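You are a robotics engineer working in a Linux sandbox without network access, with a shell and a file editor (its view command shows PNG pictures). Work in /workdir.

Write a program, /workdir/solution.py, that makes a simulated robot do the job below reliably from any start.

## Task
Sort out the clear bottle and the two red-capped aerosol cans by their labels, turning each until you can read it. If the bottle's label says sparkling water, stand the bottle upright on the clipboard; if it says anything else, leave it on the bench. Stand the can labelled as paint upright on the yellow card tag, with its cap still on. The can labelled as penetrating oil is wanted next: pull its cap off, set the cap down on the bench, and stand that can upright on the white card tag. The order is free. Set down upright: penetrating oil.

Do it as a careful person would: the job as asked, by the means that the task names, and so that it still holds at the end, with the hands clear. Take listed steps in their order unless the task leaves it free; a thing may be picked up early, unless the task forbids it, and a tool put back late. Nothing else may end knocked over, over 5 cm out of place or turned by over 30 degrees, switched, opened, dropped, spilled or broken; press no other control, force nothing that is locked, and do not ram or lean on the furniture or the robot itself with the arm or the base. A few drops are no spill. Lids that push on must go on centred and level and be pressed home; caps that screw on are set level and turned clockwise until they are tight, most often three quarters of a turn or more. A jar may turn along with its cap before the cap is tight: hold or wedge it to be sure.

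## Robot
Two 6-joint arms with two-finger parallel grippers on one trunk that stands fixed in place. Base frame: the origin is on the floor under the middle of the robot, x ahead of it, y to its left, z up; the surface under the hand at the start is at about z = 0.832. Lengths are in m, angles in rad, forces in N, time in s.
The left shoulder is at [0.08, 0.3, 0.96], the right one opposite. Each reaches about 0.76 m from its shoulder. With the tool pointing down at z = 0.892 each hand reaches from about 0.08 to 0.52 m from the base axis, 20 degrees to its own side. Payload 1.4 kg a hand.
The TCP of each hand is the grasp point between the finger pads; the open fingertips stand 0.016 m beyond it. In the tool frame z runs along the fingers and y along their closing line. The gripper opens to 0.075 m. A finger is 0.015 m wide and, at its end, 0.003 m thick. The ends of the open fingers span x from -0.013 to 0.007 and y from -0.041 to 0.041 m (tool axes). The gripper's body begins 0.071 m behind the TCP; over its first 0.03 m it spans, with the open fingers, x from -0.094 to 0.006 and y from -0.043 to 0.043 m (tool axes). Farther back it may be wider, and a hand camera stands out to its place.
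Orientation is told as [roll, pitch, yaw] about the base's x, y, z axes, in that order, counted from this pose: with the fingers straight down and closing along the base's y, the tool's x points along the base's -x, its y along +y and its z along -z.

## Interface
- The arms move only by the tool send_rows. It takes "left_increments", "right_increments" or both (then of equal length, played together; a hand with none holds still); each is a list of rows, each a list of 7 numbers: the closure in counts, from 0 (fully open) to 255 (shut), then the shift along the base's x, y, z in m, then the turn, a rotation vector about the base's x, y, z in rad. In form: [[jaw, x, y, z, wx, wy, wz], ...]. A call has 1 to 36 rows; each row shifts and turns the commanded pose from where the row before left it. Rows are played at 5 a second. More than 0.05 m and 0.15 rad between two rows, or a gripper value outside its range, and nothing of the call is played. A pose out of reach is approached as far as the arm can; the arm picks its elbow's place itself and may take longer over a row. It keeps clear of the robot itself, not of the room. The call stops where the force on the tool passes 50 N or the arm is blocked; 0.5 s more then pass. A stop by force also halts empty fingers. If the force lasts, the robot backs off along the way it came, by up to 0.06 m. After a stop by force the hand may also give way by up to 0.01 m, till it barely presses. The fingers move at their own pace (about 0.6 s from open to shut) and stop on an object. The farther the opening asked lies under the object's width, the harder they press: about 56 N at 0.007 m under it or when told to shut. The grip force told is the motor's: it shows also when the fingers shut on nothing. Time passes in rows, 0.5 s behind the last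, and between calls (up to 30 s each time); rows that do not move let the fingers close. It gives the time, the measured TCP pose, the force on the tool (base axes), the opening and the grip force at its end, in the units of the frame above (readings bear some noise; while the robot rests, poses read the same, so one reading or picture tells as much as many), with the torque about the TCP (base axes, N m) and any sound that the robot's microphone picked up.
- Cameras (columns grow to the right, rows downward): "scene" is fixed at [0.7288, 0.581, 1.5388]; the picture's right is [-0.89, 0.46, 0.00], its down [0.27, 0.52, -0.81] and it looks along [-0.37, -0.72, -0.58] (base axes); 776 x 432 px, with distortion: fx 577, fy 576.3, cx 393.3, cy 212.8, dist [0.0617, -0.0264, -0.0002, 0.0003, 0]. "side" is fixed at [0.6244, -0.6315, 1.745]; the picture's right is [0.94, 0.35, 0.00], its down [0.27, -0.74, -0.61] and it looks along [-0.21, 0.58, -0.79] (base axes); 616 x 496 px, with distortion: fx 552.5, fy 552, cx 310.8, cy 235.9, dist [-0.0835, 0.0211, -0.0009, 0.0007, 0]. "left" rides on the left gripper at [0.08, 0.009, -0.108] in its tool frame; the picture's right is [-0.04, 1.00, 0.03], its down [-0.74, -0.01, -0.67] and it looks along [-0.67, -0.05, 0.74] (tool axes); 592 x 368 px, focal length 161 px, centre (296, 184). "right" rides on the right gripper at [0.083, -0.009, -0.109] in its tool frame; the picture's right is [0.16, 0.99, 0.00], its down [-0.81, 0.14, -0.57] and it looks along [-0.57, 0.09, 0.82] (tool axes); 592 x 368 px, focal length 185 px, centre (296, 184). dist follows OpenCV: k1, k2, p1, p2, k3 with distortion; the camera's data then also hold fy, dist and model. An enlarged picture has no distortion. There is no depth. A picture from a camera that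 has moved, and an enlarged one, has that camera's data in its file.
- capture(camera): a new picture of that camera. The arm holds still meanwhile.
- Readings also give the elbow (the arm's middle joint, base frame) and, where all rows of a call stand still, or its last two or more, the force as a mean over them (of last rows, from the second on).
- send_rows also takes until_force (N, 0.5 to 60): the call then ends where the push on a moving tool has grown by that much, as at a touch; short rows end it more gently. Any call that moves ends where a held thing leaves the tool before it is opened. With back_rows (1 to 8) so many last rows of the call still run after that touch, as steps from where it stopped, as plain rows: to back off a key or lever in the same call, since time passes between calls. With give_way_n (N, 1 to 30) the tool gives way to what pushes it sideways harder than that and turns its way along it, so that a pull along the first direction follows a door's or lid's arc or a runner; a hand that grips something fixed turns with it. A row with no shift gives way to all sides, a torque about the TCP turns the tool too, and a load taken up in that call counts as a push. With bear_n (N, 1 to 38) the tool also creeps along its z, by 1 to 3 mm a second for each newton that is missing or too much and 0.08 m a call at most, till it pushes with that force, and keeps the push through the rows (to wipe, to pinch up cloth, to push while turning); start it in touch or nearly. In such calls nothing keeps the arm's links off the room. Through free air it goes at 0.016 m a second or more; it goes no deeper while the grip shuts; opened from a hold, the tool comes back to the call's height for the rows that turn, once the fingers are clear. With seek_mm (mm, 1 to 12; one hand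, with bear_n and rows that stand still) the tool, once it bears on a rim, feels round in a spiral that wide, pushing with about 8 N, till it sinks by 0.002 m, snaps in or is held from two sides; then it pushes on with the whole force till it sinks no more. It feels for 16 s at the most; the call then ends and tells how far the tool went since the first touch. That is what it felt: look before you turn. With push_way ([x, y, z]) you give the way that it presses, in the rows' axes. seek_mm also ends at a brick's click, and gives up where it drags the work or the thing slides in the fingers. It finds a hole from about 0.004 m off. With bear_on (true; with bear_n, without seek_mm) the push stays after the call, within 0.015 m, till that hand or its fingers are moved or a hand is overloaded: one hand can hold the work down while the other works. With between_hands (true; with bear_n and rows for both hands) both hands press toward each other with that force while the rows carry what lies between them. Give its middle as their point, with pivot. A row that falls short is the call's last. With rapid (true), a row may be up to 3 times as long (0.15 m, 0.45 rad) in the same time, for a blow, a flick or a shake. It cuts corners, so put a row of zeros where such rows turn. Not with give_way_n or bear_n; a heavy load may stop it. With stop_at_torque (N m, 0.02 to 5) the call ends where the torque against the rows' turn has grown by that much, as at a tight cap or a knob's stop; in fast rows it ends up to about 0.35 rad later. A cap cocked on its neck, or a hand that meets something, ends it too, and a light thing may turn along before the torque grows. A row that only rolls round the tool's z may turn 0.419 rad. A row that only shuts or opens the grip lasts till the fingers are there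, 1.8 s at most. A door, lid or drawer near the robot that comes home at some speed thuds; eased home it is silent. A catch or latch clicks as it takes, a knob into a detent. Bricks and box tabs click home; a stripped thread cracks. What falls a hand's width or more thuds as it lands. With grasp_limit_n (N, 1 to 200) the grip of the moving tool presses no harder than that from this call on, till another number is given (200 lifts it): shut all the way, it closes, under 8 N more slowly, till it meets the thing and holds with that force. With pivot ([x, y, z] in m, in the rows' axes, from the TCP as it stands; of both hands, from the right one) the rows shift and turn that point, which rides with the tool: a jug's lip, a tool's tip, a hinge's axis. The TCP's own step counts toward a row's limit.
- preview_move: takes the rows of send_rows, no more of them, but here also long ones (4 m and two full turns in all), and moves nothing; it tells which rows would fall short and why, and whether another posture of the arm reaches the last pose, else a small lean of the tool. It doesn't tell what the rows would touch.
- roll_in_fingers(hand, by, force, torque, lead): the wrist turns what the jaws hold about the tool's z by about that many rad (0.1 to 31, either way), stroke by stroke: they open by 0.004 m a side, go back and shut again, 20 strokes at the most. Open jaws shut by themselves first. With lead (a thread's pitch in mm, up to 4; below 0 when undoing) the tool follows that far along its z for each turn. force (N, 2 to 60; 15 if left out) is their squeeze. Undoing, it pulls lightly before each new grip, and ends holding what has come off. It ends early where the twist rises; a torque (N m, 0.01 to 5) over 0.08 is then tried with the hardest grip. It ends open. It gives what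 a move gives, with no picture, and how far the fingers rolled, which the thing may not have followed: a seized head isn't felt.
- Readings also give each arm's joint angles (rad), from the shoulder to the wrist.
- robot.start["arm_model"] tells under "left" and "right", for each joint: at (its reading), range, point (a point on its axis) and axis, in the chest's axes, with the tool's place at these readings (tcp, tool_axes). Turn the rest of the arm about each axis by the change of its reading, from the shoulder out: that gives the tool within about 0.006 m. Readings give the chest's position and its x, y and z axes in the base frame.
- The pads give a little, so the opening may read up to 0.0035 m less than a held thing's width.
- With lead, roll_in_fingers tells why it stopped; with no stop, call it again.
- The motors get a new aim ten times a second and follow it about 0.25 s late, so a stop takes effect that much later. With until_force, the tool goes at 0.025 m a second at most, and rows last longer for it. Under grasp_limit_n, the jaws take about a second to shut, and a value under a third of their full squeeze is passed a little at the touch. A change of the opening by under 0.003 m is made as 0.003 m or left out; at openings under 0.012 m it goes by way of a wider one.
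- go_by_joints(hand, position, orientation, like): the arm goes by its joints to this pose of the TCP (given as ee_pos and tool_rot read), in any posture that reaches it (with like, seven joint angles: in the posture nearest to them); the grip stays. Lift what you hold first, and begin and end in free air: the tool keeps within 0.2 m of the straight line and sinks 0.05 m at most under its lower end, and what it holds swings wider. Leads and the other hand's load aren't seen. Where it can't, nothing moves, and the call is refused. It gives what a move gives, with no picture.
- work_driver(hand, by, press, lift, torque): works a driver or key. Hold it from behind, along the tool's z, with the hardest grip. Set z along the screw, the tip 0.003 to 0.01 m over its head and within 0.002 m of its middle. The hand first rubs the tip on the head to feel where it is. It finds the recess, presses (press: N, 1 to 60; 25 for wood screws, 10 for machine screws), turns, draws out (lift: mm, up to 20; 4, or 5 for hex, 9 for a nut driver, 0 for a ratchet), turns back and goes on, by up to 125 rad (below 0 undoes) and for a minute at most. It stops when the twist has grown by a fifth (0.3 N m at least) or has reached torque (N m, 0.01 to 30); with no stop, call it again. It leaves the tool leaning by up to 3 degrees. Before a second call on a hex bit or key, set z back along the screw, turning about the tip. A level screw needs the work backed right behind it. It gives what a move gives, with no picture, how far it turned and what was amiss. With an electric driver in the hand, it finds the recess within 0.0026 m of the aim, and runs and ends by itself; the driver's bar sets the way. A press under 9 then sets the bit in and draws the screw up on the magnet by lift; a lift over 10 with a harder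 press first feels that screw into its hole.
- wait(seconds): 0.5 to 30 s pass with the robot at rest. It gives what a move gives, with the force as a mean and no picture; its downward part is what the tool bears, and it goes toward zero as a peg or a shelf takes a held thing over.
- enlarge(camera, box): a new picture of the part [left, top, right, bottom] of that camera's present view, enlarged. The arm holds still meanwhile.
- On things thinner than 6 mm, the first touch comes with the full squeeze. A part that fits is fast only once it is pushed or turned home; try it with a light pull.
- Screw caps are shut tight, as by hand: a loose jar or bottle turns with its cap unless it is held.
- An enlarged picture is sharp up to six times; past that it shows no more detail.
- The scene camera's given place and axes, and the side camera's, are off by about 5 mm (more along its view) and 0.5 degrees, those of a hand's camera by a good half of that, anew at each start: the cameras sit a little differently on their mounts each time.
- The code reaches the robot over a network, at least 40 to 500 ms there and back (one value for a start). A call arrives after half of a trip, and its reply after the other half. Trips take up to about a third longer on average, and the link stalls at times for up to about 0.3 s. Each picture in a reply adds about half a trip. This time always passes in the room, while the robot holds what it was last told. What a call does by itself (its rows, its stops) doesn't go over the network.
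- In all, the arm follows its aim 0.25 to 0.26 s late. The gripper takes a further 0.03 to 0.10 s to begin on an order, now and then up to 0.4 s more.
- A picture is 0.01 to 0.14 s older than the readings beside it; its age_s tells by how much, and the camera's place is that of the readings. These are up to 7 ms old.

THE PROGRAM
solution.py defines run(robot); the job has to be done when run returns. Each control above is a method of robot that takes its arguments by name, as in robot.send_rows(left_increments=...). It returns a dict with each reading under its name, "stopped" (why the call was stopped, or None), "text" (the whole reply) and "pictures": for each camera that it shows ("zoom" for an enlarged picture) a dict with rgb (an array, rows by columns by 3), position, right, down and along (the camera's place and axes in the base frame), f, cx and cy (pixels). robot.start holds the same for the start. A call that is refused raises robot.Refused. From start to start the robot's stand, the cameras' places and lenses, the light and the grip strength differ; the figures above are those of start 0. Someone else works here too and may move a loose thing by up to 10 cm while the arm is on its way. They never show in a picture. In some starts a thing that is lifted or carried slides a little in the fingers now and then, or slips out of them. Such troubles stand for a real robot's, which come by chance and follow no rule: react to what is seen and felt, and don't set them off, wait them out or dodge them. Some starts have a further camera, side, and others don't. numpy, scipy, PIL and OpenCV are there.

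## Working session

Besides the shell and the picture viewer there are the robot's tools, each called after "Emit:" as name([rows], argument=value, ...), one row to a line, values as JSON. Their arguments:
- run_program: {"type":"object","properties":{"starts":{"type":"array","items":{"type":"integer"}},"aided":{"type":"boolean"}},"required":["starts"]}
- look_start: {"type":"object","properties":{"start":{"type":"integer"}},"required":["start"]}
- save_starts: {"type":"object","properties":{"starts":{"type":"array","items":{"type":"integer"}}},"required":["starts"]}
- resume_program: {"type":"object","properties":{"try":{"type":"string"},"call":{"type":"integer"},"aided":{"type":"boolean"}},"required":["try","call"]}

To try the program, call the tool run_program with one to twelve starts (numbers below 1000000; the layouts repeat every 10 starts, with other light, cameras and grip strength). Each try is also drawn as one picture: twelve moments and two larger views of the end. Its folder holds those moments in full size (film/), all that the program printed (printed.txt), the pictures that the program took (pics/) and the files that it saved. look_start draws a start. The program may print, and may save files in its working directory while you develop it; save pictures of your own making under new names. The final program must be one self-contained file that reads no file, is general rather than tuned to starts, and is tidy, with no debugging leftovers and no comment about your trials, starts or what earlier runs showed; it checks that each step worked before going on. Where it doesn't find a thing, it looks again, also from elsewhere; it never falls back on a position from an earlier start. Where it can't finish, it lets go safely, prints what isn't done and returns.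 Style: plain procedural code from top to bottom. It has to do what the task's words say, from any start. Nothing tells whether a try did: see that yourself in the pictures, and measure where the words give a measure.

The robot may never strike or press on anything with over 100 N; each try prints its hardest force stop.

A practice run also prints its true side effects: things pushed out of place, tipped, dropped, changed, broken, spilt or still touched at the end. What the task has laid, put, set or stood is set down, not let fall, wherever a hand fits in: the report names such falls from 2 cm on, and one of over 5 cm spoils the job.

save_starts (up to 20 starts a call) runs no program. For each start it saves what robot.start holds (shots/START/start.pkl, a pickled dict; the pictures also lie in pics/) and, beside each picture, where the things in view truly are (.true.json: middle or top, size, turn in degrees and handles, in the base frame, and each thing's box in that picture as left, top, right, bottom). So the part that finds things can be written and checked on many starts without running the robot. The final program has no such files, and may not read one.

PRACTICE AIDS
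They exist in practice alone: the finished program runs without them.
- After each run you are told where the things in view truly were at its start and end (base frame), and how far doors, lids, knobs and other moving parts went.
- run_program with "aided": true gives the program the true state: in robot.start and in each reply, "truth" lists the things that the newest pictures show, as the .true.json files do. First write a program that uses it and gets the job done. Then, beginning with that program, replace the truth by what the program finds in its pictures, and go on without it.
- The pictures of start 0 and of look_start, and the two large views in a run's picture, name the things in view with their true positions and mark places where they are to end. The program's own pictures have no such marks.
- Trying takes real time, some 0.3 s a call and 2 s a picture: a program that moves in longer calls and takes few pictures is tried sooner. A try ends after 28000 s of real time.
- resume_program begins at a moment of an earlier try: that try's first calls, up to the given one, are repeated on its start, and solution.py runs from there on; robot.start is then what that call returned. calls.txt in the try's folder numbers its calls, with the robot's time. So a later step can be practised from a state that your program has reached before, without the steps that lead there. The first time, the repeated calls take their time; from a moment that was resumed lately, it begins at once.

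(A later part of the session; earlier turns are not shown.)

```bash
cd /workdir && cat src/10_geom.py src/30_move.py src/60_plan.py
```

```text
import cv2
import numpy as np
from scipy import ndimage
from scipy.spatial.transform import Rotation

SIDE = {"left": 1.0, "right": -1.0}
UP = np.array([0.0, 0.0, 1.0])
FINGERS_DOWN = np.diag([-1.0, 1.0, -1.0])

# The arm: place of the first joint, link lengths (m), the forearm's kink (rad), joints two to six (N m / rad).
MOUNT_X, MOUNT_Y, SHOULDER_OUT, SHOULDER_Z = 0.06, 0.3, 0.02, 0.96
UPPER_ARM, FOREARM, WRIST_LINK, HAND_LENGTH, TCP_OFFSET, KINK = 0.264, 0.2522, 0.0741, 0.1661, 0.0442, 0.24
JOINT_STIFFNESS = (80, 80, 10, 10, 10)
STAND_FRONT, STAND_TOP = 0.16, 0.9
# Balls (x, y, z, radius in the tool frame) that cover the open hand and, last, its camera.
HAND_BALLS = np.array(
    [[x, s * y, z, r] for s in (1, -1) for x, y, z, r in (
        (-0.003, 0.039, 0.010, 0.008), (-0.010, 0.040, -0.012, 0.013), (-0.012, 0.044, -0.038, 0.016),
        (-0.006, 0.050, -0.063, 0.015), (-0.045, 0.046, -0.060, 0.018), (-0.085, 0.046, -0.065, 0.013),
        (-0.020, 0.025, -0.090, 0.026), (-0.070, 0.025, -0.090, 0.026))]
    + [[-0.044, 0, -0.125, 0.035], [-0.044, 0, -0.166, 0.042], [0.03, 0, -0.112, 0.015], [0.085, 0, -0.114, 0.025]])


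# ---------------------------------------------------------------- geometry
# A pose is [x, y, z, heading, dip]: the fingers point along heading, dip below the horizon and close level.

def unit(v):
    return v / np.maximum(np.linalg.norm(v, axis=-1, keepdims=True), 1e-12)


def dist(a, b):
    """Distance on the bench's plane."""
    return np.linalg.norm(np.asarray(a)[..., :2] - np.asarray(b)[..., :2], axis=-1)


def ahead(heading):
    heading = np.asarray(heading, float)
    return np.stack([np.cos(heading), np.sin(heading), 0 * heading], -1)


def bearing(v):
    return np.arctan2(v[..., 1], v[..., 0])


def wrap(angle):
    return (angle + np.pi) % (2 * np.pi) - np.pi


def turned(rotvec):
    return Rotation.from_rotvec(rotvec).as_matrix()


def turn_between(rot_from, rot_to):
    return Rotation.from_matrix(rot_to @ rot_from.T).as_rotvec()


def pose_at(pos, heading, dip):
    return np.stack(np.broadcast_arrays(*np.moveaxis(np.asarray(pos, float), -1, 0), heading, dip), -1)


def shifted(pose, back=0.0, up=0.0):
    return pose + pose_at(np.asarray(up)[..., None] * UP - back * ahead(pose[..., 3]), 0, 0)


def axes_of(pose):
    way = ahead(pose[..., 3])
    along = way * np.cos(pose[..., 4:]) - UP * np.sin(pose[..., 4:])
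    across = np.cross(UP, way)
    return np.stack([np.cross(across, along), across, along], -1)


def mount(hand):
    return np.array([MOUNT_X, SIDE[hand] * MOUNT_Y, SHOULDER_Z])


def skeleton(hand, pos, rot):
    """For tool poses: the angle left to the nearest joint limit, and point and axis of joints two to six."""
    along = rot[..., 2]
    wrist = pos - TCP_OFFSET * rot[..., 0] - HAND_LENGTH * along
    out = ahead(bearing(wrist - mount(hand)))
    across = np.cross(UP, out)
    sideways = np.sum(along * across, -1)
    link = unit(along - sideways[..., None] * across)
    knuckle = wrist - WRIST_LINK * link
    shoulder = mount(hand) + SHOULDER_OUT * out
    far, high = np.sum((knuckle - shoulder) * out, -1), knuckle[..., 2] - SHOULDER_Z
    span = np.hypot(far, high)
    bend = np.arccos(np.clip((span ** 2 - UPPER_ARM ** 2 - FOREARM ** 2) / (2 * UPPER_ARM * FOREARM), -1, 1))
    lean = np.arctan2(far, high) - np.arctan2(FOREARM * np.sin(bend), UPPER_ARM + FOREARM * np.cos(bend))
    nod = wrap(np.arctan2(np.sum(link * out, -1), link[..., 2]) - lean - bend - KINK)
    crown = np.cross(link, across)
    roll = np.arccos(np.clip(-np.sum(crown * rot[..., 0], -1), -1, 1))
    slack = np.min([bend - 0.35, 3.05 - KINK - bend, lean + 1.2, 1.53 - np.abs(nod), 2.05 - roll,
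                    1.4 - np.abs(np.arcsin(np.clip(sideways, -1, 1))), 1.5 - np.abs(bearing(out))], axis=0)
    elbow = shoulder + UPPER_ARM * (np.sin(lean)[..., None] * out + np.cos(lean)[..., None] * UP)
    return slack, [(shoulder, across), (elbow, across), (knuckle, across), (wrist, crown), (wrist, along)]


def posture(hand, poses):
    """For poses: the angle left to the nearest joint limit, and centres and radii of balls round hand and forearm."""
    pos, rot = poses[..., :3], axes_of(poses)
    slack, (_, (elbow, _), (knuckle, _), (wrist, crown), _) = skeleton(hand, pos, rot)
    arm = np.stack([wrist + 0.06 * crown] + [knuckle + t * (elbow - knuckle) for t in (0, 0.25, 0.5, 0.75, 1)], -2)
    centres = np.concatenate([pos[..., None, :] + HAND_BALLS[:, :3] @ np.swapaxes(rot, -1, -2), arm], -2)
    return slack, centres, np.r_[HAND_BALLS[:, 3], 0.042, 0.052, 0.045, 0.045, 0.045, 0.065]


def strained(hand, pos, rot, load):
    """The aim at which the soft joints hold the tool at pos and rot while it bears a downward load (N)."""
    aim = pos
    for (point, axis), stiffness in zip(skeleton(hand, pos, rot)[1][::-1], JOINT_STIFFNESS[::-1]):
        turn = turned(axis * (axis @ np.cross(pos - point, load * UP)) / stiffness)
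        aim, rot = point + turn @ (aim - point), turn @ rot
    return aim, rot


def clearance(centres, radii, things):
    """The least gap between the balls and the standing things."""
    least = np.full(centres.shape[:-2], 1.0)
    for thing in things:
        beside = dist(centres, thing["at"]) - thing["shape"]["radius"]
        above = centres[..., 2] - thing["at"][2] - thing["shape"]["height"]
        apart = np.where(above > 0, np.hypot(np.maximum(beside, 0), above), beside)
        least = np.minimum(least, np.min(apart - radii, -1))
    return least


def project(pic, points):
    ray = np.asarray(points, float) - pic["position"]
    depth = np.maximum(ray @ pic["along"], 1e-3)
    x, y = ray @ pic["right"] / depth, ray @ pic["down"] / depth
    if "dist" in pic:
        k1, k2, p1, p2, k3 = pic["dist"]
        r2 = np.minimum(x * x + y * y, 1.5)
        gain = 1 + r2 * (k1 + r2 * (k2 + r2 * k3))
        x, y = (x * gain + 2 * p1 * x * y + p2 * (r2 + 2 * x * x),
                y * gain + 2 * p2 * x * y + p1 * (r2 + 2 * y * y))
    return np.stack([pic["cx"] - 0.5 + pic["f"] * x, pic["cy"] - 0.5 + pic.get("fy", pic["f"]) * y], -1)

# ---------------------------------------------------------------- moving the hands and taking pictures

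OPEN, SHUT = 0, 255
CROSSING = 0.25
# Outline of one open finger as the hand's camera sees it (tool frame).
FINGER_EDGES = [[(0.0007, 0.0375, 0.015), (-0.0064, 0.0375, 0.0171), (-0.0112, 0.0375, 0.0148),
                 (-0.0159, 0.0375, 0.0115), (-0.024, 0.0375, 0.006)],
                [(0.006, 0.0403, 0.0106), (0.006, 0.0422, -0.0005), (0.006, 0.0443, -0.0116),
                 (0.006, 0.0468, -0.0191), (0.006, 0.0523, -0.032), (0.006, 0.0579, -0.045)],
                [(0.006, 0.0377, 0.0152), (0.006, 0.0389, 0.0152)]]


def reading(cell, hand):
    reply = cell["reply"]
    return (np.array(reply[hand + "_ee_pos"]),
            Rotation.from_euler("xyz", reply[hand + "_tool_rot"]).as_matrix() @ FINGERS_DOWN)


def tool(cell, hand):
    """The tool's pose: its reading, corrected by what the hand's camera has shown."""
    pos, rot = reading(cell, hand)
    return pos + cell["offset"][hand], rot @ cell["trim"][hand]


def pose_of(cell, hand):
    pos, rot = tool(cell, hand)
    return pose_at(pos, bearing(np.cross(rot[:, 1], UP)), np.arctan2(-rot[2, 2], -rot[2, 0]))


def gap(cell, hand):
    return cell["reply"][hand + "_finger_gap"]


def play(cell, rows, **options):
    """Plays rows of shifts and turns, given by hand. A call that is stopped raises RuntimeError."""
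    cell["reply"] = cell["robot"].send_rows(**options, **{
        hand + "_increments": [[cell["jaw"][hand], *map(float, row)] for row in rows[hand]] for hand in rows})
    if cell["reply"]["stopped"]:
        cell["load"].update(dict.fromkeys(rows, 0))
        raise RuntimeError(cell["reply"]["stopped"])


def rows_to(cell, hand, pose, load, speed):
    """Rows for a straight, softly begun and ended move (None: stay), at whose end the arm allows for that load."""
    pos, rot = reading(cell, hand)
    shift = turn = np.zeros(3)
    if pose is not None:
        shift, turn = pose[:3] - cell["offset"][hand] - pos, turn_between(rot @ cell["trim"][hand], axes_of(pose))
    borne, cell["load"][hand] = cell["load"][hand], load
    seconds = max(np.linalg.norm(shift) / speed, 0.3 * np.linalg.norm(turn) / speed, abs(load - borne) / 6)
    count = min(int(5 * seconds) + 2, 36)
    shares = np.r_[0, np.arange(0.5, count - 1), count - 1] / (count - 1)
    aims = [strained(hand, pos + s * shift, turned(s * turn) @ rot, borne + s * (load - borne)) for s in shares]
    return [np.r_[b[0] - a[0], turn_between(a[1], b[1])] for a, b in zip(aims, aims[1:])]


def move(cell, hand, pose, speed=0.15):
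    play(cell, {hand: rows_to(cell, hand, pose, cell["load"][hand], speed)})


def bear(cell, **loads):
    """The named hands take up these downward loads (N; below 0 they press down) where they stand."""
    rows = {hand: rows_to(cell, hand, None, load, 0.1) for hand, load in loads.items()}
    count = max(map(len, rows.values()))
    play(cell, {hand: rows[hand] + [np.zeros(6)] * (count - len(rows[hand])) for hand in rows})


def set_jaws(cell, hand, jaw, **options):
    cell["jaw"][hand] = jaw
    play(cell, {hand: np.zeros((4, 6))}, **options)


def overhead(cell, hand, poses, level=CROSSING):
    """The poses raised till no part of the hand is below level, and less steep where the wrist needs that."""
    best = None
    for steepest in (np.pi, 0.9, 0.55):
        high = pose_at(poses[..., :3], poses[..., 3], np.minimum(poses[..., 4], steepest))
        lowest = high[..., 2] + np.min(axes_of(high)[..., 2, :] @ HAND_BALLS[:, :3].T - HAND_BALLS[:, 3], -1)
        high = shifted(high, up=np.maximum(cell["bench"] + level - lowest, 0))
        best = high if best is None else np.where(posture(hand, best)[0][..., None] > 0.15, best, high)
    return best


def containers(cell):
    return [thing for thing in cell["things"] if "labels" in thing]


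def standing(cell, *but):
    return [thing for thing in cell["things"] if thing["at"] is not None and all(thing is not b for b in but)]


def travel(cell, hand, pose):
    """Takes the hand up, across above all that stands on the bench, and down to a pose. Local corrections lapse."""
    cell["offset"][hand], cell["trim"][hand] = np.zeros(3), np.eye(3)
    ends = np.array([pose_of(cell, hand), pose])
    for level in (CROSSING, CROSSING + 0.06):
        high = overhead(cell, hand, ends, level)
        if clearance(*posture(hand, np.linspace(*high, 20))[1:], standing(cell)).min() > 0.025:
            break
    if high[0, 2] > ends[0, 2] + 0.01:
        move(cell, hand, high[0])
    move(cell, hand, high[1], 0.18)
    if high[1, 2] > pose[2] + 0.001:
        move(cell, hand, pose, 0.12)


def park(cell, hand):
    pose = np.array([0.24, 0.27 * SIDE[hand], cell["bench"] + 0.29, -0.25 * SIDE[hand], 0.9])
    if np.linalg.norm(reading(cell, hand)[0] - pose[:3]) > 0.04:
        travel(cell, hand, pose)


def corrected(cell, camera, pic):
    """A picture with the corrections found for its camera's place."""
    if camera not in SIDE:
        return dict(pic, position=pic["position"] + cell["offset"][camera])
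    (read_pos, read_rot), (pos, rot) = reading(cell, camera), tool(cell, camera)
    twist = rot @ read_rot.T
    return dict(pic, position=pos + twist @ (pic["position"] - read_pos) + rot @ cell["seat"][camera],
                **{key: twist @ pic[key] for key in ("right", "down", "along")})


def lens(cell, camera):
    """The camera's data as it stands now, without a new picture."""
    pic = cell["robot"].start["pictures"][camera]
    if camera in SIDE:
        (start_pos, start_rot), (pos, rot) = reading({"reply": cell["robot"].start}, camera), reading(cell, camera)
        twist = rot @ start_rot.T
        pic = dict(pic, position=pos + twist @ (pic["position"] - start_pos),
                   **{key: twist @ pic[key] for key in ("right", "down", "along")})
    return corrected(cell, camera, pic)


def picture(cell, camera):
    return corrected(cell, camera, cell["robot"].capture(camera=camera)["pictures"][camera])


def close_up(cell, camera, foot, radius, low, high):
    """An enlarged picture of an upright cylinder, or None where that is out of view."""
    view = lens(cell, camera)
    uv = project(view, [foot + radius * ahead(k * np.pi / 4) + z * UP for k in range(8) for z in (low, high)])
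    first, last = np.maximum(uv.min(0), 0), np.minimum(uv.max(0), view["rgb"].shape[1::-1])
    if np.any(last - first < 12):
        return None
    reply = cell["robot"].enlarge(camera=camera, box=[int(v) for v in (*first, *last)])
    return corrected(cell, camera, reply["pictures"]["zoom"])


def camera_seat(pic, pos, rot):
    """From a picture of the open fingers: how far the camera sits off its told place, and the fit's support."""
    corners = [np.array(edge) * [1, side, 1] for edge in FINGER_EDGES for side in (1, -1)]
    pieces = [(a + t * (b - a), unit(b - a)) for edge in corners for a, b in zip(edge, edge[1:])
              for t in (0.125, 0.375, 0.625, 0.875)]
    points, tangents = np.moveaxis(np.array(pieces), 1, 0) @ rot.T
    view = facing(pic, pos, 0.09, 0.06, 0.0005)
    tensor = edge_tensor(view)

    def curve(shift):
        return pos + points - rot @ shift, tangents

    def match(shift):
        uv, normal = normals_in(view, *curve(shift))
        return edge_strength(sample(tensor, uv), normal).mean()

    steps = np.arange(-0.01, 0.0101, 0.001)
    guess = max((rot.T @ (a * view["right"] + b * view["down"]) for a in steps for b in steps), key=match)
    shift, support = snap(view, tensor, curve, guess, [0.006] * 3, 2.0)
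    return shift, support.mean()



# ---------------------------------------------------------------- choosing grips and routes

DIP, CAP_DIP = 0.27, 0.8
STANDOFF, LIFT, CAP_RISE = 0.085, 0.028, 0.05
TOO_RISKY = 500
HEADINGS = np.radians(np.arange(-100, 101, 10))
GRID = np.stack(np.meshgrid(np.arange(0.26, 0.77, 0.02), np.arange(-0.54, 0.55, 0.02), 0.0, indexing="ij"), -1)


def other_hand(hand):
    return "left" if hand == "right" else "right"


def on_clipboard(cell, ends, sides):
    board = next(place for place in cell["places"] if place["name"] == "clipboard")
    return [board["at"] + end * ahead(board["turn"]) + side * ahead(board["turn"] + np.pi / 2)
            for end in (-ends, ends) for side in (-sides, sides)]


def obstacles(cell, thing):
    """All that stands on the bench but the thing, and both ends of the clipboard, one of which has the clip."""
    clip = {"radius": 0.03, "height": 0.02}
    return standing(cell, thing) + [{"at": at, "shape": clip} for at in on_clipboard(cell, 0.14, 0.03)]


def hazard(cell, hand, poses, thing, hanging=None, other_pose=None):
    """The risk of poses, 0 where joints and room are ample. The thing hangs that far below the tool, if it's held."""
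    slack, centres, radii = posture(hand, poses)
    room = np.min(np.maximum(centres[..., 0] - STAND_FRONT, centres[..., 2] - STAND_TOP) - radii, -1)
    room = np.minimum(room, clearance(centres, radii, obstacles(cell, thing)))
    if hanging:
        bottom = poses[..., None, :3] - (hanging - 0.02) * UP
        room = np.minimum(room, clearance(bottom, thing["shape"]["radius"], obstacles(cell, thing)))
    other_pose = pose_of(cell, other_hand(hand)) if other_pose is None else other_pose
    for centre, radius in zip(*posture(other_hand(hand), other_pose)[1:]):
        room = np.minimum(room, np.min(np.linalg.norm(centres - centre, axis=-1) - radii, -1) - radius)
    return (30 * ramp(room, 0.05, 0) ** 3 + 4 * ramp(slack, 0.35, 0.05) ** 2
            + ramp(np.abs(centres[..., 1]).max(-1), 0.4, 0.55) + TOO_RISKY * ((room < 0.003) | (slack < 0.06)))


def stance_risk(cell, hand, poses, thing, other_pose=None):
    """The risk of coming down behind the thing and going in to these poses, or of leaving them."""
    behind = shifted(poses, back=STANDOFF)
    way = np.stack([poses, shifted(poses, back=STANDOFF / 2), behind, overhead(cell, hand, behind)])
    return hazard(cell, hand, way, thing, other_pose=other_pose).sum(0)


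def grip_poses(cell, thing, spot):
    return pose_at(spot * [1, 1, 0] + (cell["bench"] + thing["shape"]["grip"]) * UP, HEADINGS, DIP)


def outside_bench(cell, spots):
    """How far the spots lie outside the part of the bench that is known from what stands and lies on it."""
    known = [item["at"] for item in standing(cell) + cell["places"]] + cell["stands"] + on_clipboard(cell, 0.08, 0.05)
    hull = cv2.convexHull(np.float32(known)[:, :2].copy())
    return -np.apply_along_axis(lambda spot: cv2.pointPolygonTest(hull, spot[:2], True), -1, spots)


def tolls_for(cell, hand, thing):
    """The risk of carrying the thing low through each pose of the grid."""
    poses = shifted(grip_poses(cell, thing, GRID), up=LIFT)
    return (hazard(cell, hand, poses, thing, thing["shape"]["grip"])
            + 12 * ramp(outside_bench(cell, GRID), 0.01, 0.08) ** 2)


def route(cell, hand, thing, tolls, start, goal):
    """The least risky low route of the thing in this hand: its cost, and the tool's poses from grip to release."""
    ends = [grip_poses(cell, thing, spot) for spot in (start, goal)]
    first, last = [np.unravel_index(np.argmin(dist(GRID, spot)), GRID.shape[:2]) for spot in (start, goal)]
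    steps = np.linalg.norm((np.indices((3, 3, 3)).T - 1) * [0.3, 0.3, 0.35], axis=-1).T
    costs = np.full(tolls.shape, 10.0 * TOO_RISKY)
    costs[last] = stance_risk(cell, hand, ends[1], thing)
    for _ in range(80):
        costs = np.minimum(costs, ndimage.grey_erosion(costs, structure=-steps) + tolls)
    totals = costs[first] + stance_risk(cell, hand, ends[0], thing)
    nodes, walled = [np.r_[first, np.argmin(totals)]], np.pad(costs, 1, constant_values=np.inf)
    while totals.min() < TOO_RISKY and tuple(nodes[-1][:2]) != last:
        around = walled[tuple(slice(k, k + 3) for k in nodes[-1])] + steps
        around[1, 1, 1] = np.inf
        nodes.append(nodes[-1] + np.unravel_index(np.argmin(around), around.shape) - 1)
    between = grip_poses(cell, thing, GRID)[tuple(np.transpose(nodes))][1:-1]
    return totals.min(), np.vstack([ends[0][nodes[0][2]], between, ends[1][nodes[-1][2]]])


def legs_of(path):
    """The ends of short legs along the smoothed path."""
    smooth = ndimage.gaussian_filter1d(path, 1.0, axis=0, mode="nearest")
    return [*smooth[-3:0:-2][::-1], path[-1]]


def free_spots(cell, thing):
    """Spots known to be flat and free, since a container has stood there or they are paper."""
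    spots = cell["stands"] + [place["at"] for place in cell["places"] if place["at"] is not None]
    return [spot for spot in spots if all(dist(spot, other["at"]) > 0.09 for other in standing(cell, thing))]


def plan_carry(cell, thing, goal):
    """Cost, hand and path for taking the thing to the goal, or to a spot from which a new grip gets it there."""
    tolls = {hand: tolls_for(cell, hand, thing) for hand in SIDE}

    def best(start, end):
        routes = {hand: route(cell, hand, thing, tolls[hand], start, end) for hand in SIDE}
        hand = min(SIDE, key=lambda hand: routes[hand][0])
        return {"cost": routes[hand][0], "path": routes[hand][1], "hand": hand, "thing": thing}

    plans = [best(thing["at"], goal)]
    if plans[0]["cost"] > 60:
        for spot in free_spots(cell, thing):
            if min(dist(spot, thing["at"]), dist(spot, goal)) > 0.05:
                leg = best(thing["at"], spot)
                plans.append(dict(leg, cost=leg["cost"] + best(spot, goal)["cost"] + 40))
    return min(plans, key=lambda plan: plan["cost"])


def plan_order(cell, jobs):
    """The first carry of the least risky order of these jobs, with that order's cost as its total."""
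    plans = []
    for thing, place in jobs:
        plan, rest = plan_carry(cell, thing, place["at"]), [job for job in jobs if job[0] is not thing]
        at, thing["at"] = thing["at"], place["at"]
        plans.append(dict(plan, total=plan["cost"] + (0.9 * plan_order(cell, rest)["total"] if rest else 0)))
        thing["at"] = at
    return min(plans, key=lambda plan: plan["total"])


def plan_uncap(cell, can, spot):
    """Cost and poses for holding the can at that spot in one hand and its cap in the other."""
    plans = []
    for holder in SIDE:
        for heading in -SIDE[holder] * np.radians(np.arange(50, 131, 5)):
            hold = pose_at(spot + 0.097 * UP, heading, 0.22)
            pulls = pose_at(spot + (can["shape"]["height"] - 0.02) * UP,
                            wrap(heading + np.radians(np.arange(140, 221, 5))), CAP_DIP)
            costs = (stance_risk(cell, holder, hold, can)
                     + stance_risk(cell, other_hand(holder), pulls, can, other_pose=hold))
            plans.append({"cost": costs.min(), "holder": holder, "hold": hold, "pull": pulls[np.argmin(costs)]})
    return min(plans, key=lambda plan: plan["cost"])


def off_paper(cell, spot):
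    """Tells whether a can or cap on that spot is clear of the tags and the clipboard."""
    return all(np.any(np.abs(ahead(place["turn"] + np.array([0, np.pi / 2])) @ (spot - place["at"]))
                      > np.add(place["half"], place["spread"] + 0.048)) for place in cell["places"])


def plan_cap_spot(cell, hand, cap, start, other_pose=None):
    """Cost and pose for setting the cap down on bare bench, best where a container has stood, from a low pose."""
    spots = [(0, spot) for spot in cell["stands"]]
    spots += [(30, np.r_[start[:2], cell["bench"]] + 0.07 * ahead(k * np.pi / 4)) for k in range(8)]
    options = [(TOO_RISKY, None)]
    for doubt, spot in spots:
        if off_paper(cell, spot) and outside_bench(cell, spot) < 0.02:
            ends = pose_at(spot + cap["shape"]["grip"] * UP, HEADINGS, start[4])
            way = np.linspace(start, shifted(ends, up=LIFT), 8)
            costs = (hazard(cell, hand, way, cap, 0.02, other_pose).sum(0) + doubt + 20 * dist(spot, start)
                     + stance_risk(cell, hand, ends, cap, other_pose) + np.abs(HEADINGS - start[3]))
            options.append((costs.min(), ends[np.argmin(costs)]))
    return min(options, key=lambda option: option[0])


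def plan_turn(cell, thing):
    """Cost, hand and path for turning the thing where it stands, by a third of a turn if there's room."""
    plans, poses = [], grip_poses(cell, thing, thing["at"])
    for hand in SIDE:
        ends, between = stance_risk(cell, hand, poses, thing), hazard(cell, hand, poses, thing)
        plans += [{"cost": ends[a] + ends[b] + between[a:b].sum() + 4 * abs(b - a - 12), "path": poses[a:b + 1],
                   "hand": hand, "thing": thing} for b in range(len(poses)) for a in range(b - 2)]
    return min(plans, key=lambda plan: plan["cost"])
```

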